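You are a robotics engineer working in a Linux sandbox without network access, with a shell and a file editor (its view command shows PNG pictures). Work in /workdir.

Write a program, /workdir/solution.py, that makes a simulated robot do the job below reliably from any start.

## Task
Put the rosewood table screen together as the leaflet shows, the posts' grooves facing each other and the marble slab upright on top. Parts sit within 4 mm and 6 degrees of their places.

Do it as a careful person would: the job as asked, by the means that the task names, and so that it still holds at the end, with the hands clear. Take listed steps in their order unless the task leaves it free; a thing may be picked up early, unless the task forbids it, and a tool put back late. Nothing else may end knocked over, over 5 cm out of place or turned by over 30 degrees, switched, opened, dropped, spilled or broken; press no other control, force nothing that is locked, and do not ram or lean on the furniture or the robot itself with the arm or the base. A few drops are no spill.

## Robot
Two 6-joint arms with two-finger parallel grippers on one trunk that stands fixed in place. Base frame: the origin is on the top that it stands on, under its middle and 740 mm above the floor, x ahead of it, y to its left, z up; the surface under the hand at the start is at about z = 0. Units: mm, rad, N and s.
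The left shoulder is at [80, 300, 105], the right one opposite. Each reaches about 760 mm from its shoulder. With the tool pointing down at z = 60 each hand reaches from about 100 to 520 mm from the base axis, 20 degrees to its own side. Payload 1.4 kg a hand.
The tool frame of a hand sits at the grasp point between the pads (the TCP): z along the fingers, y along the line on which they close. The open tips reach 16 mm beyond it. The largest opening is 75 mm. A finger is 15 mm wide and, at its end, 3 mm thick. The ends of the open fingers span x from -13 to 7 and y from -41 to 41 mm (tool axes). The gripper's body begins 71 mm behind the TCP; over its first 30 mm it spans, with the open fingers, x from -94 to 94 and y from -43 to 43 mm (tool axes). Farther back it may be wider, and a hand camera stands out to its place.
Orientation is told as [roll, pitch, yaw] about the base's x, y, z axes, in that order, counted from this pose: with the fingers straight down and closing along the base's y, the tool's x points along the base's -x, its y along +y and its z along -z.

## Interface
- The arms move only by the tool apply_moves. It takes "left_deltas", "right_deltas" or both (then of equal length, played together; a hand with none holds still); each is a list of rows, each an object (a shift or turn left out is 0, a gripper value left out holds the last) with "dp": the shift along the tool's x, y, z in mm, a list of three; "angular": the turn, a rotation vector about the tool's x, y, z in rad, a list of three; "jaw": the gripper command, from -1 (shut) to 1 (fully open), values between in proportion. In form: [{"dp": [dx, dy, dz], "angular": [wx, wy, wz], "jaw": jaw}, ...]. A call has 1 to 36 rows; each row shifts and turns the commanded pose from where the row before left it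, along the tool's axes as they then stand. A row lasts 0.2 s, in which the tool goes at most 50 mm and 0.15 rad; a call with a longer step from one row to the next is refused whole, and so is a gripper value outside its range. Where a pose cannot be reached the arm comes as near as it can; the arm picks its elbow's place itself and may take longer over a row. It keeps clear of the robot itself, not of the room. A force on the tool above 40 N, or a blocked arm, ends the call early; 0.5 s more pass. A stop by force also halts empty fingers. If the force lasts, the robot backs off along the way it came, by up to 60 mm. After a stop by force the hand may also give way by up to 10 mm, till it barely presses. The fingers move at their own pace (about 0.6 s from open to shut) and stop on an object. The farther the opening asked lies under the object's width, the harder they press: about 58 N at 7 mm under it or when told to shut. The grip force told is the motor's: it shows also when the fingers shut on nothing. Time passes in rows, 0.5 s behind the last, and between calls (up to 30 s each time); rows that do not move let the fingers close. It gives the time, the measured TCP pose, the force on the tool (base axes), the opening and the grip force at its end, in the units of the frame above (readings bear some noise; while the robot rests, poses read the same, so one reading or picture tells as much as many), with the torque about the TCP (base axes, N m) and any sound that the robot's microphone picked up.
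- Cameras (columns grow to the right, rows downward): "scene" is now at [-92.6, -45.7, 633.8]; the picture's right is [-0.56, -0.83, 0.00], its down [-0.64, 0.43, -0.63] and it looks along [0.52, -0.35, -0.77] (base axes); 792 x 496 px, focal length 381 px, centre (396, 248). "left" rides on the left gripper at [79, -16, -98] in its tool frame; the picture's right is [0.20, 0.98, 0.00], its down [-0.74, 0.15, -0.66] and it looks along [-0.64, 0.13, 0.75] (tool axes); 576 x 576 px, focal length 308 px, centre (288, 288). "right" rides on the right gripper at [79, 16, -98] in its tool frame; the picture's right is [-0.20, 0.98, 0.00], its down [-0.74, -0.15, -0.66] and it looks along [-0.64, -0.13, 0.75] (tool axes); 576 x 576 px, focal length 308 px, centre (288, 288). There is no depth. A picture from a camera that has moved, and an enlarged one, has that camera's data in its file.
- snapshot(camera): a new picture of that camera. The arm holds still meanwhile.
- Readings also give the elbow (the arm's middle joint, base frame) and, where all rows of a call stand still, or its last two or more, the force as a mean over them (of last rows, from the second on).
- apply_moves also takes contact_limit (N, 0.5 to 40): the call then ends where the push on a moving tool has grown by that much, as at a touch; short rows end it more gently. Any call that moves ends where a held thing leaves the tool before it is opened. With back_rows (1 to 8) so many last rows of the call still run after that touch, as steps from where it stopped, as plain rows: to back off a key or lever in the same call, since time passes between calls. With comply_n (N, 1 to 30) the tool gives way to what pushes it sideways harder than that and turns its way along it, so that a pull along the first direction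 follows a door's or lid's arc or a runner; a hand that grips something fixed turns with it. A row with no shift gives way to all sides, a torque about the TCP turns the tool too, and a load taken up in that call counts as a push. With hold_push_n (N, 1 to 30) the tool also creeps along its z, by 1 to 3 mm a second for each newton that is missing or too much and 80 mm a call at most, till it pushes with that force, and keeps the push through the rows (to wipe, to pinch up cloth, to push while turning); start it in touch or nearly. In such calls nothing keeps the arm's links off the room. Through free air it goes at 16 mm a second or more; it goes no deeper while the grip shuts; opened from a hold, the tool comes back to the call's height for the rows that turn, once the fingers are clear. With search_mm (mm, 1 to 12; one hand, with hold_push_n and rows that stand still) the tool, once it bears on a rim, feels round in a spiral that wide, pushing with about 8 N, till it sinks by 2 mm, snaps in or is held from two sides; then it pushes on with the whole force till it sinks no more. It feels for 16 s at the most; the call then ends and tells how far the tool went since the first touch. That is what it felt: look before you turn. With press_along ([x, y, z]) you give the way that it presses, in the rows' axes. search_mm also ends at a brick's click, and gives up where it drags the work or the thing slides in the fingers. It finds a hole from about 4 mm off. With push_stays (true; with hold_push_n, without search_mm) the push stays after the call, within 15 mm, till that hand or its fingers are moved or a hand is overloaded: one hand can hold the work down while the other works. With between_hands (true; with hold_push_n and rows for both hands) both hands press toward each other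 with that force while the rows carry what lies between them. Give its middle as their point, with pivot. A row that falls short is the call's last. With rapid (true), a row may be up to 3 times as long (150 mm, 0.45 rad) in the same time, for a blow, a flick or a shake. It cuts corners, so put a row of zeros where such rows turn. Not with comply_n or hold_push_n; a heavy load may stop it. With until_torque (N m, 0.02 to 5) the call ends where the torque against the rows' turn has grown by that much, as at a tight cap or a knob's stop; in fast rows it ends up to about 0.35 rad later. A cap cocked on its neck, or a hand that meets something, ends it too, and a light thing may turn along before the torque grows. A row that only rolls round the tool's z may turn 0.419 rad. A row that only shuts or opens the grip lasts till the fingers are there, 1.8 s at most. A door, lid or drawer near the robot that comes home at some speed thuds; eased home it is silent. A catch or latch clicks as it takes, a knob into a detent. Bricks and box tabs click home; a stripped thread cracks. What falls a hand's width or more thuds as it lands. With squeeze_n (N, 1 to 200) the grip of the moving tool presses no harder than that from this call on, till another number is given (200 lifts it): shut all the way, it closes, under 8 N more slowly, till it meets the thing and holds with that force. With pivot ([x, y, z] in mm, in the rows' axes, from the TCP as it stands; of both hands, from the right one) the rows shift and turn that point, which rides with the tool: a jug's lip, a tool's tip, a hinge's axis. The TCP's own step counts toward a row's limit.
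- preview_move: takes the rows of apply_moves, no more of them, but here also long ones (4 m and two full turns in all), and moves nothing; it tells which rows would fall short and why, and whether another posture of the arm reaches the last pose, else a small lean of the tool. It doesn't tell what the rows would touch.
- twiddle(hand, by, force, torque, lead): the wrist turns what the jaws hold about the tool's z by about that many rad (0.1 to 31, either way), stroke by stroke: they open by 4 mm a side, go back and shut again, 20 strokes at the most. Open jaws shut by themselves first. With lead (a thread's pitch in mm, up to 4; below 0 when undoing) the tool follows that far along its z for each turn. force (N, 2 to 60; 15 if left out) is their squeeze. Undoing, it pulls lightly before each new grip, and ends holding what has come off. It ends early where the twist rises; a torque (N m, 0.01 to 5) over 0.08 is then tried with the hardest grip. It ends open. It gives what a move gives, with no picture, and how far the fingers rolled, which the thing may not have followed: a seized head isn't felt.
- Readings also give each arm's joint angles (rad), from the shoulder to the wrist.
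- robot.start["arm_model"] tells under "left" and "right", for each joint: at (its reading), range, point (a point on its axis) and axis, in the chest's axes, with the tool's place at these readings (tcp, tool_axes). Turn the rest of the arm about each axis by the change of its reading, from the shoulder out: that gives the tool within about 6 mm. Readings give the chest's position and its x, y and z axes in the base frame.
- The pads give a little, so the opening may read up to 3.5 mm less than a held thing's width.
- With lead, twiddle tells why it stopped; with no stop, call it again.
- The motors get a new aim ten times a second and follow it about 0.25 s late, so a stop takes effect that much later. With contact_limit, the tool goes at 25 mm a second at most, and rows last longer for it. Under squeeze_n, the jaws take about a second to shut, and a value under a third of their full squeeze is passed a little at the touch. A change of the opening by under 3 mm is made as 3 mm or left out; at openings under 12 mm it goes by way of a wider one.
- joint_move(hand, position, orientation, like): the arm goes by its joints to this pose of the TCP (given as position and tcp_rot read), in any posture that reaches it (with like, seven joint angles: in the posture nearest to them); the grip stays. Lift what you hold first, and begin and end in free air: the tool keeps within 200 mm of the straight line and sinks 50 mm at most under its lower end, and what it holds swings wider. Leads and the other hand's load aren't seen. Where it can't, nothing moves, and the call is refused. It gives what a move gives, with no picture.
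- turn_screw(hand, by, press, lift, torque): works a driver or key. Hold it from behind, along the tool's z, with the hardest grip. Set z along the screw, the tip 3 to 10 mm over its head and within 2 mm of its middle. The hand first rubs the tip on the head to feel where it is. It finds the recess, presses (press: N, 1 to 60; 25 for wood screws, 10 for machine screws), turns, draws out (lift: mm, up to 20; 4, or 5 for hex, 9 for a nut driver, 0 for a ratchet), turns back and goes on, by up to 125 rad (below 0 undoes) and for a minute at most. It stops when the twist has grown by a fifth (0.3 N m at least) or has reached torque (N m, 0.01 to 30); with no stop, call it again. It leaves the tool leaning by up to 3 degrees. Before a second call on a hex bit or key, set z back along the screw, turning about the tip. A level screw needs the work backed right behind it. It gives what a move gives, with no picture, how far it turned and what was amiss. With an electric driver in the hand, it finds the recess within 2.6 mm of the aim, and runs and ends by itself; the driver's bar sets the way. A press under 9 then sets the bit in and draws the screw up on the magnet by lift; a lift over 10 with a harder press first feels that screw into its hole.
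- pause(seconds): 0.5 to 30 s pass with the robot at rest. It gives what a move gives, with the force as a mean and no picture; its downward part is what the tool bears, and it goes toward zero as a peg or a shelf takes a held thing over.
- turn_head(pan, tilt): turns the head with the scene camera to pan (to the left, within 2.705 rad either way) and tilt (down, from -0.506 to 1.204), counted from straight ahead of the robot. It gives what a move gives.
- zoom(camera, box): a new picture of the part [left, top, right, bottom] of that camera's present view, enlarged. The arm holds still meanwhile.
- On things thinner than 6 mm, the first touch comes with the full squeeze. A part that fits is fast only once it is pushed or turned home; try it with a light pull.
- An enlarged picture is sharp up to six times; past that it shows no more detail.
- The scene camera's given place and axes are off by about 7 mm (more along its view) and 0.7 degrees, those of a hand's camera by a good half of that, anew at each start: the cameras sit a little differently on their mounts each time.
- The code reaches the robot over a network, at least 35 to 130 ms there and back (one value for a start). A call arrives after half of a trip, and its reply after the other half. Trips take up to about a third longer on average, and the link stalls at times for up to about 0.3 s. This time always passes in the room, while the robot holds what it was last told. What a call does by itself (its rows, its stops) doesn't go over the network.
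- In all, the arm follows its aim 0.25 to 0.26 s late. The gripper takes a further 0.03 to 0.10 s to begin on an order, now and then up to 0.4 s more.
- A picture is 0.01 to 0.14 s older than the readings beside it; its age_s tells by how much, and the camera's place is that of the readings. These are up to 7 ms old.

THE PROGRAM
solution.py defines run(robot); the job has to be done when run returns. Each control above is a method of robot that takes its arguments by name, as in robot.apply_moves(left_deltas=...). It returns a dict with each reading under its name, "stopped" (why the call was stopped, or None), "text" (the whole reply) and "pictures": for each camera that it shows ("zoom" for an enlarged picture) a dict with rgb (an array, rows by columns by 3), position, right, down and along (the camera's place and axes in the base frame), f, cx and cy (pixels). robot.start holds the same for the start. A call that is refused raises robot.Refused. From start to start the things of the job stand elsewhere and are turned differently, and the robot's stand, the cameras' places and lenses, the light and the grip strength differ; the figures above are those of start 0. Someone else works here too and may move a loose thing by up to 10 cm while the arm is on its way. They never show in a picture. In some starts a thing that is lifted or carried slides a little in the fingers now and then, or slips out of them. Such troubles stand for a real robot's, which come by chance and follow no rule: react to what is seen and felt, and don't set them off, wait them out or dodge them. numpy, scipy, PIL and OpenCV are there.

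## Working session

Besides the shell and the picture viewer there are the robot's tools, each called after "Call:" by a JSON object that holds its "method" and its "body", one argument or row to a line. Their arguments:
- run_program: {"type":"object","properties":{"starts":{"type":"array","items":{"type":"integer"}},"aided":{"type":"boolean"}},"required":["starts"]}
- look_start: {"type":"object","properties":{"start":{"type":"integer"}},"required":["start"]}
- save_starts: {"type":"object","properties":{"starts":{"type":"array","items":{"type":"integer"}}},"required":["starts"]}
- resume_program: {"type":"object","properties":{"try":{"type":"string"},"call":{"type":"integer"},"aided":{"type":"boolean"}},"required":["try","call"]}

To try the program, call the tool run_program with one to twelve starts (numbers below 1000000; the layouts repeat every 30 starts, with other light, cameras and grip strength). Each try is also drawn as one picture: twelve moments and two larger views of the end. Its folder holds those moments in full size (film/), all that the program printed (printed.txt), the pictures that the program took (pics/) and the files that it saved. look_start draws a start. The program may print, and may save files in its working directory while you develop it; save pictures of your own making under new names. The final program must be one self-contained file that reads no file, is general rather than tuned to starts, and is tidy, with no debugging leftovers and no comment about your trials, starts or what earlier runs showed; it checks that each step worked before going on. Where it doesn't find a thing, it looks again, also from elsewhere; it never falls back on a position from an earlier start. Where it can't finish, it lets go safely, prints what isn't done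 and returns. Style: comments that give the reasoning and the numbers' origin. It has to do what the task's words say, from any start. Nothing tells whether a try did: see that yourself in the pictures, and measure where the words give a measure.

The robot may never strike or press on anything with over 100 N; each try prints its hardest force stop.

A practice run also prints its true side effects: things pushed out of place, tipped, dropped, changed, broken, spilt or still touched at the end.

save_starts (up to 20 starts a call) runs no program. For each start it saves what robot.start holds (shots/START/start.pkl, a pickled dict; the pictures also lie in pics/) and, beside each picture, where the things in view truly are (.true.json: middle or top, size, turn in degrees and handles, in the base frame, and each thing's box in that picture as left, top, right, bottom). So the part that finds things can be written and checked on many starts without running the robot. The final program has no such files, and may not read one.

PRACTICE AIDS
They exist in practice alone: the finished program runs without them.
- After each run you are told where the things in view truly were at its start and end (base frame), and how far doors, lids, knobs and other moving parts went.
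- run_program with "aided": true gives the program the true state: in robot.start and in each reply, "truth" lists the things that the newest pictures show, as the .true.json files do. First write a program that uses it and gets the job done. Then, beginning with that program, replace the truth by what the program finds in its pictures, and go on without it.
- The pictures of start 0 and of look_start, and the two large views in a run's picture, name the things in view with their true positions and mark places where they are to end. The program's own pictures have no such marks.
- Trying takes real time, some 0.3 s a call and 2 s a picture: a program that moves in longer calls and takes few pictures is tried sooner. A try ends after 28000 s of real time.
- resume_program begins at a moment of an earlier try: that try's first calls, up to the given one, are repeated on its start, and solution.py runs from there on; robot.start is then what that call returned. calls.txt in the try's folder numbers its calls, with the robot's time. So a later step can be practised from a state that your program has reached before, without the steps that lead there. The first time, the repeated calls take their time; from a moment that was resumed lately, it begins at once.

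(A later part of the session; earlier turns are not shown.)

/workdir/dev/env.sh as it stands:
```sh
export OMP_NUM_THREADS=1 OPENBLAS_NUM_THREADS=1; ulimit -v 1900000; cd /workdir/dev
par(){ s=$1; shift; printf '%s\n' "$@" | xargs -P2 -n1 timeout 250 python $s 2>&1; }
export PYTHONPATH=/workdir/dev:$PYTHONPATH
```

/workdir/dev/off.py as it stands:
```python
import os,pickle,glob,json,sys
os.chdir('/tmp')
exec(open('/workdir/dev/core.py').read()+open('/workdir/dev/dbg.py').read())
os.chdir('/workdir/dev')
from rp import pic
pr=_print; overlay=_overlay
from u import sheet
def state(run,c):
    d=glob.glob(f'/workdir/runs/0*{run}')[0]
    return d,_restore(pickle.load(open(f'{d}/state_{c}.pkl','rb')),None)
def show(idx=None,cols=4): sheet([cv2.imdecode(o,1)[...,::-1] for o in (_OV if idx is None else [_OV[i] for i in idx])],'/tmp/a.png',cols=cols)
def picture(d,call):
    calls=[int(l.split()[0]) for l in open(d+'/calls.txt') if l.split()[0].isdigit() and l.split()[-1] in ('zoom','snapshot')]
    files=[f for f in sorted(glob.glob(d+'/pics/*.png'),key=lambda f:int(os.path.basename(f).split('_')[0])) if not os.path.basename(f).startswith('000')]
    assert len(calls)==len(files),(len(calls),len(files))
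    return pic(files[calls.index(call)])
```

```bash
cd /workdir; cat src/j_job.py
```

```text
# ---------------------------------------------------------------------------------------------
# The job
# ---------------------------------------------------------------------------------------------

PRACTICE_VIEWS = 6
PUSH = 2.5             # N; enough to overcome the joints' friction and slide down a chamfer
# Where a part that has landed on a rim is tried, and how widely it is rubbed there: (x, y, radius).
# A chamfer catches it from 1.5 mm off.  For a bar, x is the way that frees it from a post's top.
PEG_TRIES = ((0, 0, 1.6), (0, 0, 2.4), (0, 0, 3.2), (-3.5, 0, 2.4), (1.5, 3.5, 2.4), (1.5, -3.5, 2.4),
             (-2.5, 4.5, 2.4), (-2.5, -4.5, 2.4), (4.5, 0, 2.4), (-6.5, 0, 2.4))
BAR_TRIES = ((0, 0, 3), (1.5, 2.5, 3), (1.5, -2.5, 3), (4, 0, 4), (2, 5, 3), (2, -5, 3), (6.5, 0, 5), (9, 0, 5))
# A bar has under 1 mm of play lengthwise, so it goes in one end first: slanted, and moved aside
# so that the shoulder is clear of the post while the tenon is still over the groove.
SLANT, ASIDE = 3.5 * DEG, 2.2
LEAN = spread([0.15, 0.15, 0.05], np.array([0.7, 0.7, 1.2]))    # of a post in its mortise
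# Of the 4 mm and 6 degrees that the task allows, the rest is for the error of measuring.
SEATED, TRUE, SQUARE = 3.5, 2.5, 4.5 * DEG    # the slab is set true twice before less will do
MOST_STEPS, MOST_TROUBLES = 45, 12

# A place for a part: its pose in the parent's frame, how far above that it is let go, and the
# ways from there into free air for the laden hand and for the open one.
Spot = namedtuple('Spot', 'parent pose drop laden_way open_way')
# A stretch of the way down: poses of the hand, the leading point in the tool frame, how far that
# point may be left above its goal, and the (shift, sways) to be tried if it is left higher.
Stage = namedtuple('Stage', 'way point allowed tries')


class Job:
    def __init__(self, robot):
        self.robot, self.belief = robot, Belief()
        self.arms = {side: Arm(robot, self.belief, side) for side in SIDES}
        self.eyes = Eyes(robot, self.belief, self.arms)
        self.room = self.working = None
        self.practised, self.failed = set(), []
        self.steps = self.stand_moves = self.truings = self.troubles = 0

    # ----- Getting about

    def space(self, side):
        return self.room.space(side, bodies_of(self.belief.scene()))

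    def skin(self, side):
        """The hand as it is now, with what it holds."""
        held = [apply(self.belief.local[name], shape_of(name).skin) for name in self.belief.family(side)[1:]]
        return np.vstack([hand_skin(side, round(self.arms[side].opening())), *held])

    def go(self, side, q):
        for _ in range(3):
            if self.arms[side].travel(self.space(side), q, self.skin(side), (ROOMY, 12.0, 6.0)):
                return
            self.arms[side].rear()
        raise Trouble(f'the {side} arm finds no free way')

    def use(self, side):
        """Only one arm is out at a time."""
        if self.working not in (None, side):
            self.go(self.working, self.room.parked[self.working])
        self.working = side

    def wake(self):
        """Draw both arms in, out of the head camera's way."""
        parked, reach = {}, []
        for side, arm in self.arms.items():
            start = arm.joints()
            parked[side] = np.r_[start[0], PARKED[1:]]
            reach += [apply(pose, body.corners) for q in (start, parked[side])
                      for body, pose in NOMINAL[side].bodies(q, WIDEST)]
            # Up first: the hand may start right behind the slab.
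            arm.swing([start - [0, 0.3, 0, 0, 0, 0], parked[side]])
            self.eyes.mount(side)
        self.room = Room(self.belief, parked, np.vstack(reach))

    def withdraw(self):
        """From wherever the working arm is: set down what it holds, back out and draw it in."""
        if self.working is None:
            return
        side, belief = self.working, self.belief
        arm = self.arms[side]
        for name in belief.family(side)[1:]:
            if arm.opening() > 3.0:
                self.set_down(arm)
            self.eyes.forget(name)
        belief.load[side] = NO_LOAD
        if arm.squeezing:
            arm.set_opening(min(arm.opening() + 12, WIDEST))
        self.back_out(arm)
        self.use(None)

    def set_down(self, arm):
        """Lower the hand until it or its load meets something: straight down, or else by the shoulder."""
        space, skin, drops = self.space(arm.side), self.skin(arm.side), np.arange(0, 400, 2.0)
        plumb = space.arm.joints(shift(z=-drops) @ arm.pose())
        for way in (plumb, arm.joints() + np.outer(drops / 400, [0, 1, 0, 0, 0, 0])):
            way = way[:(slack(way) > 0).argmin() or None]
            free = space.clear(apply(space.arm.tool(way), skin), 0.5)
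            if not free.all():
                return arm.follow(way[:free.argmin() + 1:2])

    def back_out(self, arm):
        space, skin = self.space(arm.side), self.skin(arm.side)
        for _ in range(4):
            if space.clear(apply(arm.pose(), skin), ROOMY):
                return
            way = space.way_out(arm.pose(), skin)
            if way is not None:
                return arm.line(along(way, arm.pose()), 5.0)
            arm.rear()

    # ----- Finding things

    def take_stock(self):
        """Check what is known and find what is missing: with the head's camera, then with a hand's."""
        if self.belief.parent.get('slab') == 'stand':
            self.belief.loosen('slab', self.eyes.freedoms('slab')[0])
            self.measure_posts('slab')
        self.eyes.review()
        self.eyes.survey()
        if 'stand' in self.belief.parent or 'holder' in self.belief.parent:
            self.room.widen(self.belief.scene())
            self.look_round()
        if self.eyes.lacking():
            raise Trouble(f"not found: {', '.join(self.eyes.lacking())}")
        self.room.widen(self.belief.scene())

    def look_round(self):
        """Look into the head camera's blind spots, beginning near the things that are known."""
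        table = np.mgrid[0:600:30, -630:631:30, 5:6].reshape(3, -1).T.astype(float)
        table = table[inside(self.room.limits, table)]
        middle = self.belief.pose('stand' if 'stand' in self.belief.parent else 'holder')[:3, 3]
        worth = np.exp(-np.linalg.norm(table - middle, axis=1) / 200) * (0.1 + self.eyes.hidden(table))
        for _ in range(6):
            if not self.eyes.lacking():
                return
            options = []
            for side in SIDES:
                q = self.free_postures(side)
                merit = self.eyes.in_sight(side, q, table) @ worth
                options.append((merit.max(), side, q[np.argsort(-merit)]))
            _, side, q = max(options, key=lambda option: option[0])
            self.peek(side, q)
            worth[self.eyes.in_sight(side, self.arms[side].joints()[None], table)[0]] *= 0.25

    def free_postures(self, side):
        """Random postures with the hand pointing down and so clear that the arm's errors do not matter."""
        random, space, found = np.random.default_rng(self.troubles), self.space(side), []
        for _ in range(15):
            q = random.uniform(JOINT_LOW + 0.2, JOINT_HIGH - 0.2, (10000, 6))
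            tools = NOMINAL[side].tool(q)
            q = q[(tools[:, 2, 2] < -0.4) & (np.abs(tools[:, 2, 3] - 180) < 80)
                  & (np.abs(NOMINAL[side].joints(tools) - q).max(1) < 1e-6)]
            found.append(q[space.fits(q, hand_skin(side, WIDEST)[::9], 45.0)])
        return np.vstack(found)

    def peek(self, side, postures):
        """Look from the first of the postures that the arm can get to."""
        self.use(side)
        space = self.space(side)
        if any(self.arms[side].travel(space, q, hand_skin(side, WIDEST), (35.0, ROOMY)) for q in postures[:20]):
            self.eyes.glance(side)

    def practise(self, side):
        """Look at the stand or the holder from very different postures, to learn the arm's errors."""
        q = self.free_postures(side)
        marks = np.array([self.belief.pose(name)[:3, 3] + 20 * UP for name in ('stand', 'holder')])
        q = q[self.eyes.in_sight(side, q, marks).any(1)]
        chosen = [WORKING_POSTURE]
        for _ in range(min(PRACTICE_VIEWS, len(q))):
            chosen.append(q[np.min([np.linalg.norm(q - other, axis=1) for other in chosen], 0).argmax()])
        del chosen[0]
        while chosen:
            here = self.arms[side].joints()
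            nearest = chosen.pop(np.argmin([np.linalg.norm(here - other) for other in chosen]))
            self.peek(side, q[np.argsort(np.linalg.norm(q - nearest, axis=1))])
        self.practised.add(side)

    def must_see(self, side, names, extras=()):
        """Look with the hand's camera; what is not there, nor for the head's camera, is lost."""
        seen = self.eyes.look(side, [*extras, *names])
        for name in names:
            if seen[name] is False or seen[name] is None and self.belief.parent[name] is None:
                if not self.eyes.look('scene', [name])[name] and seen[name] is False:
                    if self.belief.parent[name] != side:
                        self.eyes.forget(name)
                    raise Trouble(f'the {name} is not where it was')

    # ----- Handling

    def grip(self, move, spot):
        name, side, grasp = move[:3]
        arm, belief = self.arms[side], self.belief
        names = [spot.parent, name] if spot.parent else [name]
        on_part, way = inverse(belief.pose(name)) @ move.hand, spot.open_way

        def hand(back=0.0):
            return shift(*back * unit(way[0])) @ belief.pose(name) @ on_part

        arm.set_opening(grasp.opening)
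        self.go(side, arm.joints_for(along(way, hand())[-1]))
        self.must_see(side, names)
        arm.line([*along(way, hand())[-2::-1], hand(22.0)], 10.0)
        self.must_see(side, names)
        arm.settle(hand(RUN_UP), way[0], 1.2)
        arm.line(hand())
        if np.linalg.norm(arm.miss(hand())) > 2.0:
            arm.learn(hand())
            arm.line(hand())
            if np.linalg.norm(arm.miss(hand())) > 6.0:
                raise Trouble(f'the hand does not get to the {name}')
        arm.set_opening(0.0)
        if not holds(arm, grasp):
            raise Trouble(f'the grip on the {name} is {arm.opening():.0f} mm wide')
        belief.hand_over(name, side, grasp.pose)

    def lift(self, move, spot):
        """Take the held part straight up out of the spot, and on into free air."""
        name, side = move[:2]
        arm, belief = self.arms[side], self.belief
        belief.load[side] = WEIGHTS[kind_of(name)], belief.local[name][:3] @ [*shape_of(name).centre, 1]
        entry = entry_of(name, belief.pose(spot.parent) @ spot.pose, spot.parent == 'stand')
        start, way = arm.pose(), belief.pose(name)[:3, Z] if spot.parent == 'holder' else UP    # it may lean there
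        lifted = shift(*way * (max(entry[2, 3] - belief.pose(name)[2, 3], 0) + 3)) @ start
        arm.line([start, lifted])
        if spot.parent == 'stand' and any(self.eyes.has_risen(camera, 'stand') for camera in (side, 'scene')):
            arm.line(start)
            self.let_go(move, spot)
            raise Trouble(f'the {name} sticks in the stand')
        arm.line(along(spot.laden_way, lifted), 8.0)
        self.must_see(side, [name])

    def rub(self, arm, hand, point, hop, sways):
        """Rub a part that has stopped short, with a light push straight down.

        The `sways` are three twists about the point, in the base's axes; the first two go round
        in an ellipse.  Friction would hold the part back, so it gets to a new place by a `hop`.
        """
        here = shift(z=-arm.miss(hand, point)[2]) @ hand
        if hop:
            arm.line([shift(z=6) @ arm.pose(), shift(z=6) @ here, here])
        angles, middle = np.linspace(0, 3 * np.pi, 16), shift(*here[:3] @ [*point, 1])
        ease = np.minimum(1, np.minimum(angles, angles[::-1]) / 1.5)
        motions = (ease * [np.cos(angles), np.sin(angles), np.sin(angles * 5 / 3)]).T @ sways
        arm.line([middle @ twist(motion) @ inverse(middle) @ here for motion in motions], CREEP, PUSH, point)

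    def lower(self, arm, stages):
        """Creep down through the stages, until the part stops short and no try helps."""
        aside = np.eye(4)
        for way, point, allowed, tries in stages:
            arm.line(aside @ way)
            first, tries = aside, list(tries)
            while -arm.miss(aside @ way[-1], point)[2] > allowed:
                if not tries:
                    return
                step, sways = tries.pop(0)
                aside = shift(*step) @ first
                self.rub(arm, aside @ way[-1], point, step.any(), sways)

    def way_down(self, name, spot):
        """The hand's pose over a spot and the stages from there, as things are now believed to be."""
        belief, depth = self.belief, depth_of(name, spot)
        goal, held = belief.pose(spot.parent) @ spot.pose, belief.local[name]
        hand, (lengthwise, across, _) = goal @ inverse(held), goal[:3, :3].T
        foot = apply(inverse(hand), np.r_[goal[:2, 3], apply(goal, shape_of(name).corners)[:, 2].min()][None])[0]
        over, none = shift(z=depth + HOVER) @ hand, np.zeros(3)
        if spot.parent is None:
            if kind_of(name) == 'bracket':
                # Its weight is near the straight edge.  Let go with a lean of 6 degrees that way it
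                # falls, but so it does on the rebound from a lean of 1 degree the other way.
                hand = goal @ turn(Y, 2 * DEG) @ inverse(held)
            return shift(z=HOVER) @ hand, descent(hand, foot, 0.0)
        if spot.parent == 'holder' or name not in BARS:
            tries = [(x * lengthwise + y * across, radius * np.diag([1, 1, 0, 0, 0, 1.3 * DEG])[[0, 1, 5]])
                     for x, y, radius in PEG_TRIES]
            mouth = Stage([shift(z=depth - 5.5) @ hand], foot, 3.0, tries)
            return over, [mouth, *descent(hand, foot, depth - 5.5, tries[:3])]
        # The posts may lean a little, so the bar is lined up with the mouths of their grooves.
        ends = np.array([(inverse(goal) @ belief.pose(post) @ [POST_X - GROOVE_X, 0, POST_LENGTH, 1])[:2]
                         for post in self.posts()])
        span = ends[0] - ends[1]
        mouths = goal @ shift(*ends.mean(0), depth) @ turn(Z, np.arctan(span[1] / span[0]))
        near = np.sign(inverse(held)[0, 0])    # the end on the camera's side goes first
        aside, rise = near * (ASIDE + max(GROOVE_X - abs(span[0]) / 2, 0)), TENON_X * SLANT
        over, first, home, second = (mouths @ shift(x, 0, z) @ turn(Y, near * SLANT) @ inverse(held) for x, z in (
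            (-aside, rise + HOVER), (-aside, rise - 5), (aside, rise - 5), (aside, -rise - 5)))
        stages = [Stage(way, held[:3] @ [end * TENON_X, 0, 0, 1], 2.8,
                        [(y * across - x * end * lengthwise, np.outer([0, radius, 0], [*across, *none]))
                         for x, y, radius in BAR_TRIES]) for way, end in (([first], near), ([home, second], -near))]
        # In the grooves it can only bind, like a drawer; then it is rocked.
        rocks = [(none, size * np.array([[*across, *none], [*none, *across * DEG], [*none, *lengthwise * DEG / 2]]))
                 for size in (2.0, 3.0, 4.0)]
        stages.append(Stage([mouths @ shift(z=-18) @ inverse(held)], foot, 5.0, rocks))
        # Near the seat that would only push the posts aside.
        *high, last = descent(shift(z=spot.drop) @ hand, foot, depth - 18 - spot.drop, rocks)
        return over, [*stages, *high[:-1], high[-1]._replace(tries=()), last._replace(tries=())]

    def posts(self):
        return [name for name in self.belief.family('stand') if kind_of(name) == 'post']

    def measure_posts(self, *names):
        """Whatever has touched the posts may have tipped or righted them."""
        for seat, post in self.progress()[0].items():
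            if post in self.posts():
                self.belief.put(post, 'stand', SEATS[seat], LEAN)
        self.eyes.look('scene', [*names, *self.posts(), 'stand'])

    def put(self, move, spot):
        """Carry the held part to a spot and let it down; tells whether it went home."""
        name, side = move[:2]
        arm, belief = self.arms[side], self.belief
        names = [name, spot.parent] if spot.parent else [name]
        posts = self.posts() if spot.parent == 'stand' and kind_of(name) in BARS else []
        if posts:
            self.measure_posts()

        def entry():
            pose = entry_of(name, belief.pose(spot.parent) @ spot.pose, spot.parent == 'stand')
            return pose @ inverse(belief.local[name])

        def line_up():
            over, stages = self.way_down(name, spot)
            arm.settle(over, UP, 1.0 if spot.parent else 2.0, stages[0].point)

        self.go(side, arm.joints_for(along(spot.laden_way, entry())[-1]))
        self.must_see(side, names, posts)
        arm.line([*along(spot.laden_way, entry())[-2::-1], shift(z=6) @ entry()], 8.0)
        if spot.parent or kind_of(name) == 'bracket':
            self.must_see(side, names, posts)
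            line_up()
            # The hand's camera judges distance along its view poorly; the head's looks across it.
            self.eyes.look('scene', names)
        self.must_see(side, names, posts)
        line_up()
        self.lower(arm, self.way_down(name, spot)[1])
        # Once it is well in, it is let go even if it binds: it sinks by itself, or can be pressed later.
        height = (belief.pose(name) - belief.pose(spot.parent) @ spot.pose)[2, 3]
        return height < max(depth_of(name, spot) - (14.0 if posts else 7.5), 4.0)

    def let_go(self, move, spot):
        name, side, grasp = move[:3]
        arm, belief = self.arms[side], self.belief
        belief.load[side], end = NO_LOAD, arm.pose()
        arm.line(end)    # takes the push off
        belief.put(name, spot.parent, spot.pose, spread(0.2, 0.2))
        belief.loosen(name, 0.1 * self.eyes.freedoms(name)[0])
        arm.set_opening(grasp.opening)
        arm.line(shift(*20 * unit(spot.open_way[0])) @ end)
        arm.line(along(spot.open_way, end), 8.0)
        self.must_see(side, [spot.parent, name] if spot.parent else [name])

    def carry(self, move, source, target):
        """Take the held part to the target; if it will not go in, back to where it came from."""
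        arm, at = self.arms[move.side], source
        for spot in (target, target, source):
            try:
                if at:
                    self.lift(move, at)
                else:
                    self.back_out(arm)
                at = None
                if spot.parent in (None, *self.belief.parent):
                    at = spot
                    if self.put(move, spot):
                        break
                    print(f'The {move.name} does not go home.')
            except Trouble as trouble:
                if not holds(arm, move.grasp):
                    raise
                print(f'Trouble: {trouble}.')
                at = None
        else:
            raise Trouble(f'the {move.name} can be put nowhere')
        self.let_go(move, spot)
        if spot is source:
            raise Trouble(f'the {move.name} had to be put back')

    def true_up(self, move, target):
        """Slide the slab over its seat, which takes rail and posts along, and press it down."""
        self.truings += 1
        stages = self.way_down('slab', target)[1]
        self.arms[move.side].line(stages[-1].way)
        self.lower(self.arms[move.side], [stages[-1]._replace(tries=stages[2].tries)])
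        self.let_go(move, target)

    def drag(self, move, target):
        """Slide the stand with its parts to the target."""
        arm, belief = self.arms[move.side], self.belief
        start = belief.pose('stand')
        way = np.concatenate([start[None], straight(start, target.pose, 20, 0.1)]) @ inverse(belief.local['stand'])
        try:
            arm.line(np.concatenate([shift(z=1) @ way, way[-1:]]), 6.0)
        finally:
            pose = belief.pose('stand')
            pose = shift(*pose[:2, 3]) @ turn(Z, np.arctan2(pose[1, 0], pose[0, 0]))
            belief.put('stand', None, pose, on_table('stand', pose, 4, 3))
        self.let_go(move, target._replace(pose=pose))

    # ----- The whole

    def progress(self):
        """Which part stands in which seat, and which of these seats are done."""
        standing, filled, parts = {}, set(), self.belief.family('stand')[1:]
        for name in parts:
            pose, kind = self.belief.local[name], kind_of(name)
            seat = min((seat for seat in SEATS if kind_of(seat) == kind), key=lambda seat: gap(SEATS[seat], pose)[0])
            standing[seat] = name
            middle, near = shift(*shape_of(name).centre), TRUE if kind == 'slab' and self.truings < 2 else SEATED
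            home = any(np.less(gap(SEATS[seat] @ symmetry @ middle, pose @ middle), (near, SQUARE)).all()
                       for symmetry in SYMMETRIES[kind])
            # The slab cannot be home without the panel, the rail and the posts being so.
            if home or kind in ('post', 'panel', 'rail') and 'panel' in parts:
                filled.add(seat)
        return standing, filled

    def undone(self):
        return [seat for seat in SEATS if seat not in self.progress()[1]]

    def step(self):
        """Plan the next move from what is believed now, and make it."""
        belief, (standing, filled) = self.belief, self.progress()
        self.steps += 1
        move = Planner(self.room, belief.scene(), standing, filled, self.failed).next_move(self.stand_moves < 4)
        if move is None:
            raise Trouble('no way is found to go on')
        self.use(move.side)
        if move.side not in self.practised:
            return self.practise(move.side)
        origin, parent = belief.parent[move.name], 'stand' if move.seat else None
        source = Spot(origin, inverse(belief.pose(origin)) @ move.hand @ inverse(move.grasp.pose), 0, *move.ways[1::-1])
        target = Spot(parent, inverse(belief.pose(parent)) @ move.goal, move.drop, *move.ways[2:])
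        self.stand_moves += move.name == 'stand'
        # A grasp that has led to trouble costs more the next time, and so do those like it.
        self.failed.append((move.name, move.side, move.grasp))
        self.grip(move, source)
        if move.name == 'stand' and standing:
            self.drag(move, target)
        elif move.name == 'slab' and origin == 'stand':
            self.true_up(move, target)
        else:
            self.carry(move, source, target)
        self.failed.pop()

    def work(self):
        """Step by step; after any trouble, and at the end, draw back and see how things stand."""
        while self.troubles < MOST_TROUBLES:
            try:
                self.withdraw()
                self.take_stock()
                if not self.undone() or self.steps >= MOST_STEPS:
                    return
                while self.undone() and self.steps < MOST_STEPS:
                    self.step()
            except (Trouble, self.robot.Refused) as trouble:
                self.troubles += 1
                print(f'Trouble: {trouble}.')


def along(way, pose):
    """The pose moved to each corner of a way."""
    return shift(*way.T) @ pose


def depth_of(name, spot):
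    """How far a part goes into a spot."""
    return {None: 0.0, 'holder': SLOT_DEPTH, 'stand': TRAVEL.get(kind_of(name))}[spot.parent]


def descent(hand, point, height, tries=()):
    """Stages from this height down to a pose of the hand, and a little beyond.

    The arm is so soft that an aim even a whole stage below a touch presses with under 10 N.
    """
    heights = np.linspace(height, -2.5, int(max(height + 2.5, 0) / 15) + 2)[1:]
    return [Stage([shift(z=z) @ hand], point, 5.0, tries) for z in heights]


def holds(arm, grasp):
    """The pads give by up to 3.5 mm."""
    return -3.5 < arm.opening() - grasp.width < 2.0


def run(robot):
    job = Job(robot)
    try:
        job.wake()
        job.work()
        job.withdraw()
    except Trouble as trouble:
        print(f'Trouble: {trouble}.')
    print(f"Not done: {', '.join(job.undone())}." if job.undone() else 'The screen is put together.')
```

```bash
cd /workdir/runs; ls | tr '\n' ' ' | cut -c1-2500; echo; for d in *_start1 *_start7 *_start15 *_start35 *_start47; do echo "== $d: $(grep -c . $d/printed.txt)"; grep -n -E "Trouble|left the tool|slip" $d/printed.txt | cut -c1-150 | head -5; done
```

```text
002_start1 004_start3 005_start3 006_start3 007_start8 008_start3 009_start11 009_start3 010_start20 011_start20 012_start20 013_start24 014_start13 014_start24 014_start5 015_start20 016_start20 017_start20 018_start20 019_start1 019_start4 019_start8 019_start9 020_start1 020_start20 020_start8 020_start9 021_start8 022_start12 022_start15 022_start2 022_start6 023_start12 023_start15 023_start32 023_start36 023_start7 024_start12 025_start35 025_start43 025_start46 025_start50 025_start60 026_start33 026_start40 026_start41 026_start45 026_start47 027_start12 027_start20 027_start3 027_start8 028_start63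 028_start66 028_start70 028_start71 028_start78 028_start87 029_start87 030_start87 031_start70 032_start70 033_start70 034_start70 035_start4 036_start70 037_start70 

== 002_start1: 
== 019_start1: 16
2:c408 Trouble: the right arm was stopped in row 4 (right hand): the held thing left the tool; the commanded pose is now the measured one.
3:c438 Trouble: not found: panel.
4:c467 Trouble: not found: panel.
5:c495 Trouble: not found: panel.
6:c523 Trouble: not found: panel.
== 020_start1: 3
== 023_start7: 11
1:c84 Trouble: the right arm was stopped in row 9 (right hand): the held thing left the tool; the commanded pose is now the measured one.
2:c390 Trouble: the right arm was stopped in row 7 (right hand): the held thing left the tool; the commanded pose is now the measured one.
5:c648 Trouble: the slab had to be put back.
8:c740 Trouble: the slab had to be put back.
== 022_start15: 10
1:c83 Trouble: the right arm was stopped in row 1 (right hand): the held thing left the tool; the commanded pose is now the measured one.
== 023_start15: 19
1:c233 Trouble: the left arm finds no free way.
2:c234 Trouble: the left arm finds no free way.
4:c253 Trouble: the bracket1 can be put nowhere.
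5:c256 Trouble: the left arm finds no free way.
6:c257 Trouble: the left arm finds no free way.
== 025_start35: 5
1:c418 Trouble: the right arm was stopped in row 2 (right hand): the held thing left the tool; the commanded pose is now the measured one.
2:c444 Trouble: the right arm was stopped in row 9 (right hand): the held thing left the tool; the commanded pose is now the measured one.
== 026_start47: 19
1:c58 Trouble: the right arm was stopped in row 10 (right hand): the held thing left the tool; the commanded pose is now the measured one.
2:c209 Trouble: the right arm was stopped in row 6 (right hand): the held thing left the tool; the commanded pose is now the measured one.
4:c398 Trouble: a pose is out of reach of the right arm.
6:c419 Trouble: the bracket2 can be put nowhere.
7:c536 Trouble: the left arm finds no free way.grep: 002_start1/printed.txt: No such file or directory
grep: 002_start1/printed.txt: No such file or directory
```

```bash
cd /workdir; cat src/h_arm.py | sed -n 1,175p; sed -n '/^def search/,$p' src/e_vision.py
```

```text
# ---------------------------------------------------------------------------------------------
# Moving an arm
# ---------------------------------------------------------------------------------------------

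MOST_ROWS = 36
CREEP = 3.0            # mm a row; at this even pace the joints' friction stays the same
RUN_UP = 12.0          # mm of such motion after which the friction has settled
# N mm per rad, from pressing on the table.  The wrist is little more than a hinge.
STIFFNESS = np.array([80e3, 80e3, 80e3, 8e3, 8e3, 8e3])
# rad by which friction holds each joint short of its aim, and more for each N m that it bears;
# from moving the joints to and fro.
FRICTION = np.array([4, 3, 4, 5, 5, 5]) / 1000
FRICTION_PER_TORQUE = np.array([0, 1.2, 0.3, 0, 0, 0]) / 1000


class Arm:
    """Goals are true poses of the tool.  The aim sent to the motors differs from the goal by the
    believed error of the readings, and by a lead that makes up for friction and sag."""

    def __init__(self, robot, belief, side):
        self.robot, self.belief, self.side, self.nominal = robot, belief, side, NOMINAL[side]
        self.mirror = np.array([-1, 1, 1, 1, -1, -1]) if side == 'left' else np.ones(6)
        self.squeezing = False
        self.restart(robot.start)
        # At the start the fingertips are within some millimetres of where they are read.
        belief.observe(None, side, self.aim, np.diag([1, 1, 1, 0, 0, 0]) / 4.0 ** 2)

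    def reading(self, reply):
        rotation = Rotation.from_euler('xyz', reply[f'{self.side}_tcp_rot']).as_matrix()
        return make_pose(rotation, reply[f'{self.side}_position']) @ FINGERS_DOWN

    def restart(self, reply):
        """At the start, after a stop and after falling short, the robot aims at where the arm is."""
        self.aim = self.reading(reply)
        self.note(reply)
        self.goal, self.heading, self.lead = self.joints(), np.zeros(6), np.zeros(6)

    def note(self, reply):
        """Take in a reply.  Joint and tool readings bear separate noise, so both are used."""
        told = np.array(reply[f'{self.side}_joint angles'])
        told = self.mirror * np.r_[told[[0, 1, 3, 4]], np.pi / 2 - told[5], -told[6]]
        solved = self.nominal.joints(self.reading(reply))
        self.note_joints(told if np.isnan(solved).any() else (told + solved) / 2,
                         reply[f'{self.side}_gripper_width'])

    def note_joints(self, joints, opening):
        self.belief.read_arm(self.side, joints, self.nominal.joints(self.aim), opening)

    def pose(self):
        return self.belief.pose(self.side)

    def joints(self):
        return self.belief.joints[self.side]

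    def opening(self):
        return self.belief.opening[self.side]

    def check(self, reply):
        if reply['stopped']:
            self.restart(reply)
            raise Trouble(f"the {self.side} arm was {reply['stopped']}")
        if 'short by' in reply['text']:
            self.restart(reply)
        self.note(reply)

    def play(self, rows):
        self.check(self.robot.apply_moves(**{f'{self.side}_deltas': rows}))

    def anchor(self):
        """Rows only add to the robot's own aim, which is not told; a joint move sets it outright."""
        q = self.goal * self.mirror
        with contextlib.suppress(self.robot.Refused):
            self.check(self.robot.joint_move(
                hand=self.side, position=self.aim[:3, 3].tolist(),
                orientation=Rotation.from_matrix((self.aim @ FINGERS_DOWN)[:3, :3]).as_euler('xyz').tolist(),
                like=[q[0], q[1], 0.0, q[2], q[3], np.pi / 2 - q[4], -q[5]]))

    def set_opening(self, opening):
        self.squeezing = opening == 0
        self.play([{'jaw': 2 * opening / WIDEST - 1}])

    def bracing(self, q, newtons, point):
        """The lead with which this point of the tool pushes straight up, without moving."""
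        links = self.nominal.links(q)
        point = links[-1][:3] @ [*point, 1]
        return newtons / STIFFNESS * [np.cross(link[:3, axis], point - link[:3, 3])[2]
                                      for link, axis in zip(links, JOINT_AXES)]

    def follow(self, way, push=0.0, point=(0, 0, 0)):
        """Lead the joints through these readings, one to a row, and push a point of the tool down."""
        aims = [self.aim]
        for q in way:
            # Friction changes sides as soon as a joint turns back.
            self.heading, self.goal = np.clip(self.heading + (q - self.goal) / 0.002, -1, 1), q
            friction = FRICTION + FRICTION_PER_TORQUE * np.abs(self.belief.torques(self.side, q))
            q = (q + self.lead + friction * self.heading
                 + self.bracing(q, *self.belief.load[self.side]) - self.bracing(q, push, point))
            aim = self.nominal.tool(np.clip(q, JOINT_LOW + 0.005, JOINT_HIGH - 0.005))
            aims.extend(straight(aims[-1], aim, 45.0, 0.145))
        motions = [untwist(inverse(a) @ b).tolist() for a, b in zip(aims, aims[1:])]
        for first in range(0, len(motions), MOST_ROWS):
            self.aim = aims[:first + MOST_ROWS + 1][-1]
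            self.play([{'dp': motion[:3], 'angular': motion[3:]} for motion in motions[first:first + MOST_ROWS]])

    def joints_for(self, goal):
        """What the joints will read when the tool is truly at the goal."""
        q = self.joints()
        for _ in range(2):
            q = self.belief.linkage(self.side, q).joints(goal)
            if slack(q) < -0.02:
                raise Trouble(f'a pose is out of reach of the {self.side} arm')
        return q

    def line(self, goals, step=CREEP, push=0.0, point=(0, 0, 0)):
        """Go straight to one goal or through several, at this many mm a row, pushing a point down."""
        corners = [self.goal, *map(self.joints_for, np.reshape(goals, (-1, 4, 4)))]
        way = []
        for a, b in zip(corners, corners[1:]):
            poses = straight(self.nominal.tool(a), self.nominal.tool(b), step, step / 100)
            way += [*self.nominal.joints(poses[:-1]), b]
        self.follow([q for q in way if np.isfinite(q).all()], push, point)

    def swing(self, corners):
        """Go through these joint readings, all joints evenly; only for free air."""
        self.lead = np.zeros(6)
        for corner in corners:
            self.follow(self.nominal.between(self.goal, corner, 30))
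        self.anchor()

    def rear(self):
        """Raise the hand by some 40 mm with the shoulder alone, which is always within reach."""
        self.follow(self.nominal.between(self.goal, self.goal - [0, 0.12, 0, 0, 0, 0], 8))

    def travel(self, space, q, skin, margins):
        """Go round the obstacles to these joint angles, keeping the widest margin that allows it."""
        for margin in margins:
            corners = space.route(self.joints(), q, skin, margin)
            if corners:
                self.swing(corners)
                return True
        return False

    def miss(self, goal, point=(0, 0, 0)):
        """From where this point of the tool is, to where it should be."""
        return (goal - self.pose())[:3] @ [*point, 1]

    def learn(self, goal, share=1.0):
        """Add a share of what the joints fall short of the goal to the lead."""
        self.lead = np.clip(self.lead + share * (self.joints_for(goal) - self.joints()), -0.06, 0.06)

    def settle(self, goal, back, tolerance, point=(0, 0, 0)):
        """Come to the goal from the direction `back`, until the point is true across that direction.

        Friction is known only roughly.  Arriving just as the arm will go on makes what is left of
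        it repeat, so that the lead can take it out.  Every move also scatters by up to 1 mm, so
        later rounds count for less.
        """
        far = np.inf
        for share in (1.0, 0.7, 0.5, 0.5):
            self.line([shift(*RUN_UP * unit(back)) @ goal, goal])
            miss = self.miss(goal, point)
            before, far = far, np.linalg.norm(miss)
            if far > max(6.0, 0.7 * before):
                self.lead = np.zeros(6)
                raise Trouble(f'the {self.side} arm is held back')
            close = np.linalg.norm(np.cross(miss, unit(back))) < tolerance and far < 2 * tolerance
            self.learn(goal, 0.5 if close else share)
            if close:
                return


def search(view, eye, covered, kind, rest):
    """Places on the table where the colours fit the thing lying as `rest`: (score, pose), best first.

    Pixels that are `covered` by something known count neither for nor against it.
    """
    unknown = 0.3
    looks = np.where(covered, unknown, view.colour(SHAPES[kind].colour))
    inside, low, high = probes(kind, rest)
    # Cell and angle are such that a probe moves by less than its distance from the outline.
    cell = {'leaflet': 10, 'holder': 6}.get(kind, 4)
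    yaws = np.arange(0, 2 * np.pi, 1.4 * cell / SHAPES[kind].radius)
    spots = np.mgrid[-50:680:cell, -690:690:cell, 0:1].reshape(3, -1).T.astype(float)
    anchor = inside[np.linalg.norm(inside[:, :2], axis=1).argmin()] * [1, 1, 0]
    spots = spots[lookup(view, eye, looks, spots + [0, 0, inside[:, 2].min() + 4], 0) > 0.45]
    spots, turns = spots.repeat(len(yaws), 0), np.tile(np.arange(len(yaws)), len(spots))
    turned = [apply(turn(Z, yaws), points - anchor) for points in (inside, low, high)]
    for count, keep in ((4, 30000), (12, 3000), (36, 300)):
        on, near, above = (lookup(view, eye, looks, spots[:, None] + points[turns, :count], unknown)
                           for points in turned)
        score = on.mean(1) - np.minimum(near, above).mean(1)
        best = np.argsort(-score)[:keep]
        spots, turns, score = spots[best], turns[best], score[best]
    found = []
    for spot, k, value in zip(spots, turns, score):
        pose = shift(*spot) @ turn(Z, yaws[k]) @ shift(*-anchor) @ rest
        centre = pose[:3] @ [*SHAPES[kind].centre, 1]
        if all(np.linalg.norm(centre - other) > 0.35 * SHAPES[kind].radius for _, _, other in found):
            found.append((value, pose, centre))
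    return [(value, pose) for value, pose, _ in found]


def rummage(view, eye, middle, half, kind, known):
    """How a fallen part may lie within `half` mm of a point: (score, pose), best first.

    The picture is flattened onto the level plane through the point, where a part looks much the
    same at any place; so a pose tells only the line of sight that the part is on.  `known` are the
    points and directions of the edges of other things, which count neither for nor against it.
    """
    shape, camera, cell, chance = SHAPES[kind], eye[:3, 3], 1.7, 0.3
    border = int(1.8 * shape.radius / cell)
    size = int(2 * half / cell)
    corner = middle[:2] - (size / 2 + border) * cell

    def flatten(points, ways):
        """Cells of the plane in which these edge samples are seen, and their maps."""
        a, b = (camera + rays * (middle[2] - camera[2]) / rays[:, 2:] for rays in (points - camera, points + ways - camera))
        return ((a[:, :2] - corner) / cell).astype(int), map_of((b - a)[:, 1::-1] * [-1, 1])

    steps = (np.arange(2 * size + 4 * border) + 0.5) * cell / 2
    plane = apply(inverse(eye), np.dstack(np.meshgrid(corner[0] + steps, corner[1] + steps, middle[2:])).reshape(-1, 3))
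    pixels = view.project(plane).reshape(len(steps), -1, 2).astype(np.float32)
    maps = edge_maps(cv2.remap(view.channels, pixels, None, cv2.INTER_LINEAR, borderMode=cv2.BORDER_REPLICATE), 0.5, 0)
    for (x, y), k in zip(*flatten(*known)):
        for near in (k - 1, k, k - 7):
            cv2.circle(maps[near], (x, y), 1, chance, -1)
    maps = np.array(maps) - np.float32(chance)
    stain = cv2.remap(view.colour(shape.colour).astype(np.float32), pixels[::2, ::2], None, cv2.INTER_LINEAR) - 1
    body = shape.skin[shape.holds(shape.skin + 3 * unit(shape.centre - shape.skin), -1.0)]
    body = np.random.default_rng(0).permutation(body + 3 * unit(shape.centre - body))[:12]

    @functools.cache
    def outline(direction):
        shown, air = shape.seen_from(shape.centre + 100 * np.array(direction))
        return np.flatnonzero(shown)[::3], np.where(air[shown][::3], 1.0, 0.5)

    # The steps are such that the part's ends are never more than a cell or two off.
    yaws = turn(Z, np.arange(0, 2 * np.pi, 4.2 / shape.radius))
    tilts = (turn(Y, np.arange(-3, 4) * 10 / shape.radius)[:, None] @ turn(X, np.array([0, -0.4, 0.4]))).reshape(-1, 4, 4)
    found = []
    for rest, tilt, yaw in itertools.product(RESTS[kind], tilts, yaws):
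        pose = make_pose((yaw @ tilt @ rest)[:3, :3], middle) @ shift(*-shape.centre)
        samples, weights = outline(tuple(np.round(5 * unit(camera - middle) @ pose[:3, :3])))
        cells, numbers = flatten(apply(pose, shape.points[samples]), shape.ways[samples] @ pose[:3, :3].T)
        score = np.zeros((size, size), np.float32)
        for (x, y), k, weight in zip(cells - size // 2, numbers, weights):
            cv2.scaleAdd(maps[k, y:y + size, x:x + size], weight, score, score)
        for x, y in flatten(apply(pose, body), 0)[0] - size // 2:
            score += stain[y:y + size, x:x + size]
        y, x = np.unravel_index(score.argmax(), score.shape)
        found.append((score[y, x], shift((x - size // 2) * cell, (y - size // 2) * cell) @ pose))
    return sorted(found, key=lambda place: -place[0])
```

```bash
cd /workdir/dev; . ./env.sh; cat lg; cat dbg.py; cat x2.py; cat tr.py
```

```text
#!/bin/bash
# lg RUN_START FROM TO [extra grep -v]
f=$(ls -d /workdir/runs/0*$1/log.txt | head -1)
grep -v -E "swing|\]   at |ways|learn miss${4:+|$4}" $f | awk -F'[][]' -v a=$2 -v b=$3 '$2+0>=a && $2+0<=b' | cut -c1-160 | sed -E 's/ +/ /g; s/\[ /[/g'

# ======================= development appendix =======================
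import pickle as _pk, time as _tm, traceback as _tb, base64 as _b64, zlib as _zl, sys as _sys
np.set_printoptions(precision=1, suppress=True, linewidth=220)
_LOG = open('log.txt', 'w'); _S = dict(calls=0, n=0, t0=_tm.time(), truth=None, t=0, pics=0)
OPT = dict(overlay=True, maxsteps=99)
def L(*a): print(f"[{_S['calls']}]", *a, file=_LOG, flush=True)
_print = print
def P(*a): _print(*a, flush=True); L('##', *a)
def print(*a, **k): _print(*a, **k) if k else P(f"c{_S['calls']}", *a)
def tw(T): return untwist(T) * [1, 1, 1, 1 / DEG, 1 / DEG, 1 / DEG]
class _Robot:
    def __init__(s, r): s.r = r; s.start = r.start; s.Refused = r.Refused
    def __getattr__(s, n):
        f = getattr(s.r, n)
        def g(**k):
            _S['calls'] += 1; r = f(**k); _S['t'] = r.get('t', _S['t'])
            if n in ('zoom', 'snapshot'): _S['pics'] += 1
            if r.get('truth'): _S['truth'] = r['truth']
            if 'short by' in r.get('text', ''): P('SHORT', _S['calls'], [l[:200] for l in r['text'].split('\n') if 'short by' in l][:1])
            if r.get('stopped'): L('## STOP', n, r['stopped'])
            _S['last'] = r if 'right_ft_force' in r else _S.get('last')
            for key in r:
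                if 'sound' in key and r[key]: P('SOUND', r[key])
            return r
        return g
def _overlay(view, members, pose, others, text, size=400):
    edges, _ = visible_edges(view, members, pose, others)
    px = view.project(apply(pose, edges.points)); im = (255 * (view.rgb / 255) ** 0.7).astype(np.uint8)
    if len(px): lo = px.min(0) - 25; hi = px.max(0) + 25; c = (lo + hi) / 2; h = max(hi - lo) / 2
    else: c = view.size / 2; h = max(view.size) / 2
    s = size / (2 * h); M = np.array([[s, 0, size / 2 - s * c[0]], [0, s, size / 2 - s * c[1]]])
    im = cv2.warpAffine(im, M, (size, size), flags=cv2.INTER_CUBIC)
    for p, w in zip(px, edges.weights):
        q = M @ [*p, 1]; cv2.circle(im, (int(round(q[0])), int(round(q[1]))), 0, (0, 255, 0) if w == 1 else (0, 255, 255), 1)
    cv2.putText(im, text, (3, 12), 0, 0.42, (255, 255, 0), 1)
    return im
_OV = []
def _wrap(cls, name):
    def deco(f):
        o = getattr(cls, name); setattr(cls, name, lambda s, *a, **k: f(o, s, *a, **k))
    return deco
@_wrap(Eyes, 'fit')
def _(o, s, view, name, *a, **k):
    f = o(s, view, name, *a, **k); _S.setdefault('fits', []).append((name, f, s.belief.relative(view.camera, name)[0], s.model(view, name))); return f
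def _report(view, res, taken=None):
    fits = _S.pop('fits', []); good = [x for x in fits if x[1]]
    if not good: return
    name, f, exp, (mem, oth) = max(good, key=lambda x: x[1].support if res == 'id' or str(res).startswith('risen') else 2 * (x[1] is taken) + (x is fits[0]))
    txt = f"{len(_OV)} c{_S['calls']} {view.camera[0]} {name} {res}{'-MOVED' if taken else ''} " + '/'.join(f'{x[1].support:.2f}' for x in good) + f' sh{f.shown:.2f}'
    L('  fit', txt, 'f', round(view.focal), tw(inverse(exp) @ f.pose))
    _OV.append(cv2.imencode('.jpg', _overlay(view, mem, f.pose, oth, txt)[..., ::-1], [1, 90])[1])
@_wrap(Eyes, 'recognise')
def _(o, s, view, name, *a, **k):
    _S.pop('fits', None); _S['taken'] = None; r = o(s, view, name, *a, **k); _report(view, r, _S['taken']); return r
_outdoes = outdoes
def outdoes(view, a, b):
    r = _outdoes(view, a, b)
    if r: _S['taken'] = a
    return r
_slide_of = slide_of
def slide_of(*a):
    r = _slide_of(*a)
    if r: L('## slab slid', r)
    return r
@_wrap(Job, 'progress')
def _(o, s):
    r = o(s)
    if s.belief.parent.get('slab') == 'stand' and _S.get('prog') != _S['calls']:
        _S['prog'] = _S['calls']; L('## offsets', *[f"{n}{(s.belief.local[n] @ [*shape_of(n).centre, 1] - SEATS[k] @ [*shape_of(n).centre, 1])[:3]}" for k, n in r[0].items() if kind_of(n) in ('post', 'slab')])
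    return r
@_wrap(Eyes, 'credit')
def _(o, s, view, name, fit):
    r = o(s, view, name, fit); L(f'    credit {name} support {fit.support:.2f} match {_S["match"]:.2f} size {fit.edges.weights.sum():.0f} -> {r:.0f}'); return r
_colour_match = colour_match
def colour_match(*a):
    _S['match'] = _colour_match(*a); return _S['match']
@_wrap(Eyes, 'view')
def _(o, s, *a, **k):
    _S['view'] = o(s, *a, **k); return _S['view']
@_wrap(Eyes, 'identify')
def _(o, s, *a, **k):
    _S.pop('fits', None); r = o(s, *a, **k); _report(_S['view'], 'id'); return r
_OBS = []
@_wrap(Belief, 'observe')
def _(o, s, observer, name, measured, information):
    if observer: _OBS.append(dict(call=_S['calls'], observer=observer, name=name, measured=measured, information=information, parent=s.parent[name], local=s.local[name], cam=s.local[observer],
                     head=s.local.get('head'), joints=dict(s.joints), lag=dict(s.lag), load=dict(s.load)))
    return o(s, observer, name, measured, information)
@_wrap(Arm, 'learn')
def _(o, s, goal, *a):
    L('    learn miss', s.miss(goal), 'lead', s.lead * 1000); return o(s, goal, *a)
@_wrap(Job, 'rub')
def _(o, s, arm, hand, point, hop, radius):
    m = arm.miss(hand, point); r = o(s, arm, hand, point, hop, radius); L('## rub', np.abs(radius).max().round(1), m, '->', arm.miss(hand, point)); _S['seq'][-1] += '*'; return r
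@_wrap(Arm, 'line')
def _(o, s, goals, *a, **k):
    r = o(s, goals, *a, **k); g = np.reshape(goals, (-1, 4, 4))[-1]
    L('   line to', g[:3, 3], 'miss', s.miss(g), 'F', np.array(_S['last'][s.side + '_ft_force']), 'w', round(s.opening(), 1)); return r
@_wrap(Arm, 'settle')
def _(o, s, goal, back, tol, point=(0, 0, 0)):
    r = o(s, goal, back, tol, point); L('   settled', s.miss(goal, point), 'rot', tw(inverse(s.pose()) @ goal)[3:], 'F', np.array(_S['last'][s.side + '_ft_force'])); return r
@_wrap(Arm, 'swing')
def _(o, s, q):
    r = o(s, q); q = q[-1]; L('   swing', s.side, q.round(2).tolist(), 'err mrad', (q - s.joints()) * 1000); return r
@_wrap(Arm, 'set_opening')
def _(o, s, w):
    r = o(s, w); L('   jaw', w, '->', s.opening()); return r
def _desc(m):
    h = m.goal @ m.grasp.pose
    return f"{m.name}:{m.side[0]} -> {m.seat or (m.goal[:2, 3].round().tolist(), round(np.degrees(np.arctan2(m.goal[1, 0], m.goal[0, 0]))))} tilt {np.degrees(np.arccos(min(1,-h[2, 2]))):.0f} drop {m.drop}"
@_wrap(Planner, 'next_move')
def _(o, s, *a, **k):
    t = _tm.time(); m = o(s, *a, **k)
    L(f"## c{_S['calls']} {_tm.time() - _S['t0']:.0f}s plan({_tm.time() - t:.0f}s)", m and _desc(m)); m and L('ways', m.ways); _S.setdefault('seq', []).append(m and m.name[0] + m.name[-1] + m.side[0] + ('' if m.seat else '>')); return m
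@_wrap(Job, 'take_stock')
def _(o, s):
    if s.troubles > OPT.get('maxtroubles', 4): raise SystemError('max troubles')
    L('## take stock'); return o(s)
@_wrap(Job, 'way_down')
def _(o, s, name, spot):
    r = o(s, name, spot)
    if spot.parent == 'stand' and kind_of(name) in BARS: L('   tops', *[(s.belief.local[p] @ [4, 0, 125, 1])[:2] for p in s.posts()])
    return r
@_wrap(Eyes, 'has_risen')
def _(o, s, cam, name):
    _S.pop('fits', None); r = o(s, cam, name); _report(_S['view'], f'risen{r}'); return r
@_wrap(Job, 'step')
def _(o, s):
    _S['n'] += 1
    if _S['n'] > OPT['maxsteps'] or s.troubles > OPT.get('maxtroubles', 4): raise SystemError('max steps')
    _save(s, f"state_{_S['calls']}.pkl")
    for n, T in s.belief.scene().items(): L('  at', n, (T @ [*shape_of(n).centre, 1])[:3], 'rel', tw(s.belief.local[n]))
    return o(s)
class _Pk(_pk.Pickler):
    def persistent_id(s, o):
        if isinstance(o, _Robot): return 'robot'
        if isinstance(o, np.ndarray) and o.ndim == 3 and o.size > 300000: return 'img'
        if isinstance(o, type) and o.__name__ in globals() and globals()[o.__name__] is o and o.__module__ == Job.__module__: return 'cls' + o.__name__
def _dump(o):
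    if isinstance(o, _Robot): return ('@robot',)
    if isinstance(o, Belief) and _S.get('inb'): return ('@belief',)
    if type(o).__name__ in ('Job', 'Belief', 'Arm', 'Eyes', 'View', 'Room'):
        return ('@obj', type(o).__name__, {k: [] if k == 'failed' else _dump(v) for k, v in vars(o).items() if k not in ('rgb', 'channels', 'robot', 'belief', 'arms', 'nominal')})
    if isinstance(o, dict): return {k: _dump(v) if k != 'failed' else [] for k, v in o.items()}
    return o
def _load(o):
    if isinstance(o, tuple) and o and isinstance(o[0], str) and o[0] == '@obj':
        x = object.__new__(globals()[o[1]]); x.__dict__.update({k: _load(v) for k, v in o[2].items()}); return x
    if isinstance(o, dict): return {k: _load(v) for k, v in o.items()}
    return o
def _save(job, path):
    try: _pk.dump(dict(job=_dump(job), belief=_dump(job.belief), arms=_dump(job.arms), calls=_S['calls']), open(path, 'wb'))
    except Exception as e: P('save failed', repr(e))
def _restore(d, robot, job=None):
    d = _load(d); j = d['job']
    if job is not None: job.__dict__.update(vars(j)); j = job
    j.belief = d['belief']; j.arms = d['arms']; _S['calls'] = d['calls']
    for x in (j.eyes, *j.arms.values()): x.robot = robot; x.belief = j.belief
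    j.eyes.arms = j.arms; j.robot = robot; j.room.belief = j.belief
    for k, a in j.arms.items():
        a.nominal = NOMINAL[k]
        if not hasattr(a, 'goal'): a.goal = a.nominal.joints(a.aim); a.heading = np.zeros(6); a.lead = np.zeros(6)
        if np.isscalar(j.belief.load[k]): j.belief.load[k] = NO_LOAD
    return j
STATE = None
_run = run
def run(robot):
    R = _Robot(robot)
    globals().update({k: v for k, v in OPT.items() if k.isupper()})
    if STATE:
        d = _pk.loads(_zl.decompress(_b64.b64decode(STATE)))
        Job.__init__ = lambda s, r: _restore(d, r, s) and None
        Job.wake = lambda s: None
        if not OPT.get('stock'):
            _w, _t = Job.withdraw, Job.take_stock
            def _once(s): Job.withdraw, Job.take_stock = _w, _t
            Job.withdraw = lambda s: None; Job.take_stock = _once
    try: _run(R)
    except Exception as e: P('EXC', repr(e)); L(_tb.format_exc()); isinstance(e, (Trouble, SystemError)) or print(''.join(_tb.format_tb(e.__traceback__)[-2:])[-400:])
    _pk.dump(_OV, open('ov.pkl', 'wb')); _pk.dump(_OBS, open('obs.pkl', 'wb'))
    P(*_S.get('seq', [])); P(f"end calls {_S['calls']} pics {_S['pics']} real {_tm.time() - _S['t0']:.0f}s sim {_S['t']:.0f}s")

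def _work(s):
    rnd = np.random.default_rng(int(s.robot.start['right_position'][0] * 100))
    s.withdraw(); s.take_stock(); shots = []
    for name in ['post1', 'rail', 'bracket1', 'bracket4', 'bracket2', 'post2', 'bracket3', 'panel', 'slab']:
      try:
        for _ in range(2):
            pl = Planner(s.room, s.belief.scene(), {}, set(), [])
            opts = cheapest((c + 6 * (k[0] not in s.practised), k) for k, (c, _) in pl.picks(name).items())
            key = next(iter(pl.takeable(name, opts, 1)), [0, None])[1]
            if key is None: break
            s.use(key[0])
            if key[0] in s.practised: break
            s.practise(key[0])
        if key is None: P('no pick', name); continue
        side, grasp = key[0], GRASPS[kind_of(name)][key[1]]; b = s.belief; arm = s.arms[side]
        move = Move(name, side, grasp, pl.picks(name)[key][1], None, None, 0, pl.ways_out(name, key))
        origin = b.parent[name]
        src = Spot(origin, inverse(b.pose(origin)) @ move.hand @ inverse(grasp.pose), 0, *move.ways[1::-1])
        s.grip(move, src)
        b.load[side] = WEIGHTS[kind_of(name)], b.local[name][:3] @ [*shape_of(name).centre, 1]
        start = arm.pose(); lifted = shift(z=26) @ start; arm.line([start, lifted]); far = rnd.random() < 0.45 and name != 'slab'
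        if far: arm.line(along(src.laden_way, lifted), 8.0); arm.line(shift(*rnd.uniform(-20, 20, 2), 20) @ arm.pose(), 10)
        at = b.pose(name); arm.set_opening(grasp.width + 5); b.load[side] = NO_LOAD
        s.robot.pause(seconds=1.0)
        b.drop(name); arm.line(shift(z=60) @ arm.pose(), 8); s.go(side, s.room.parked[side]); s.working = None
        v = s.eyes.close_up('scene', at[None, :3, 3] * [1, 1, 0] + [0, 0, 20], 130)
        im = cv2.resize((255 * (v.rgb / 255) ** 0.7).astype(np.uint8), (396, 248), interpolation=cv2.INTER_AREA)
        cv2.putText(im, f'{name} far{int(far)} h{at[2, 3]:.0f}', (3, 14), 0, 0.5, (255, 255, 0), 1); shots.append(im)
        P(name, 'far', far, 'at', at[:3, 3], [(t.get('name'), t) for t in _S['truth'] or [] if 0][:1])
        _pk.dump(_S['truth'], open(f'truth_{name}.pkl', 'wb')); _save(s, f"state_{_S['calls']}.pkl")
      except Trouble as e:
        P('T', name, e); s.withdraw()
    shots += [0 * shots[0]] * (9 - len(shots))
    cv2.imwrite('drops.png', np.vstack([np.hstack(shots[k:k + 3]) for k in (0, 3, 6)])[..., ::-1])
Job.work = _work
from off import *
import time
def go(run,c,kind='bracket',where='holder'):
    d,j=state(run,c); e=j.eyes; b=j.belief
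    calls=[int(l.split()[0]) for l in open(d+'/calls.txt') if l.split()[0].isdigit() and l.split()[-1] in ('zoom','snapshot')]
    view=View('scene camera',picture(d,max(x for x in calls if x<=c)),e.lenses['scene'].grey); _S['view']=view
    e.close_up=lambda *a: view; e.fallen=set()
    import off
    n0=len(_OV); e.try_usual_places('scene'); del _OV[n0:]
    e.fallen=set(e.missing())
    for _ in range(3):
        miss=e.missing(kind)
        if not miss: break
        t=time.time(); R=off.rummage; top=[]
        def spy(*a): r=R(*a); top.extend(r[:1]+r[50:51]); return r
        off.rummage=spy; e.seek('scene',kind,(b.pose(where)@[-20,0,25,1])[:3],110); off.rummage=R
        got=[n for n in miss if n in b.parent]
        pr(run,c,'missing',miss,'%.0fs'%(time.time()-t),'scores',[round(float(x[0]),1) for x in top],[((b.pose(n)@[*shape_of(n).centre,1])[:3], np.degrees(np.arccos(b.pose(n)[2,2])).round()) for n in got])
        if not got: break
    fs=sorted(glob.glob(d+'/truth_*.pkl'),key=os.path.getmtime)
from off import _OV,_S
if __name__=='__main__':
    for run,c in (('27_start12',205),('27_start20',183),('27_start3',153),('27_start3',120)): go(run,c)
    show()
```

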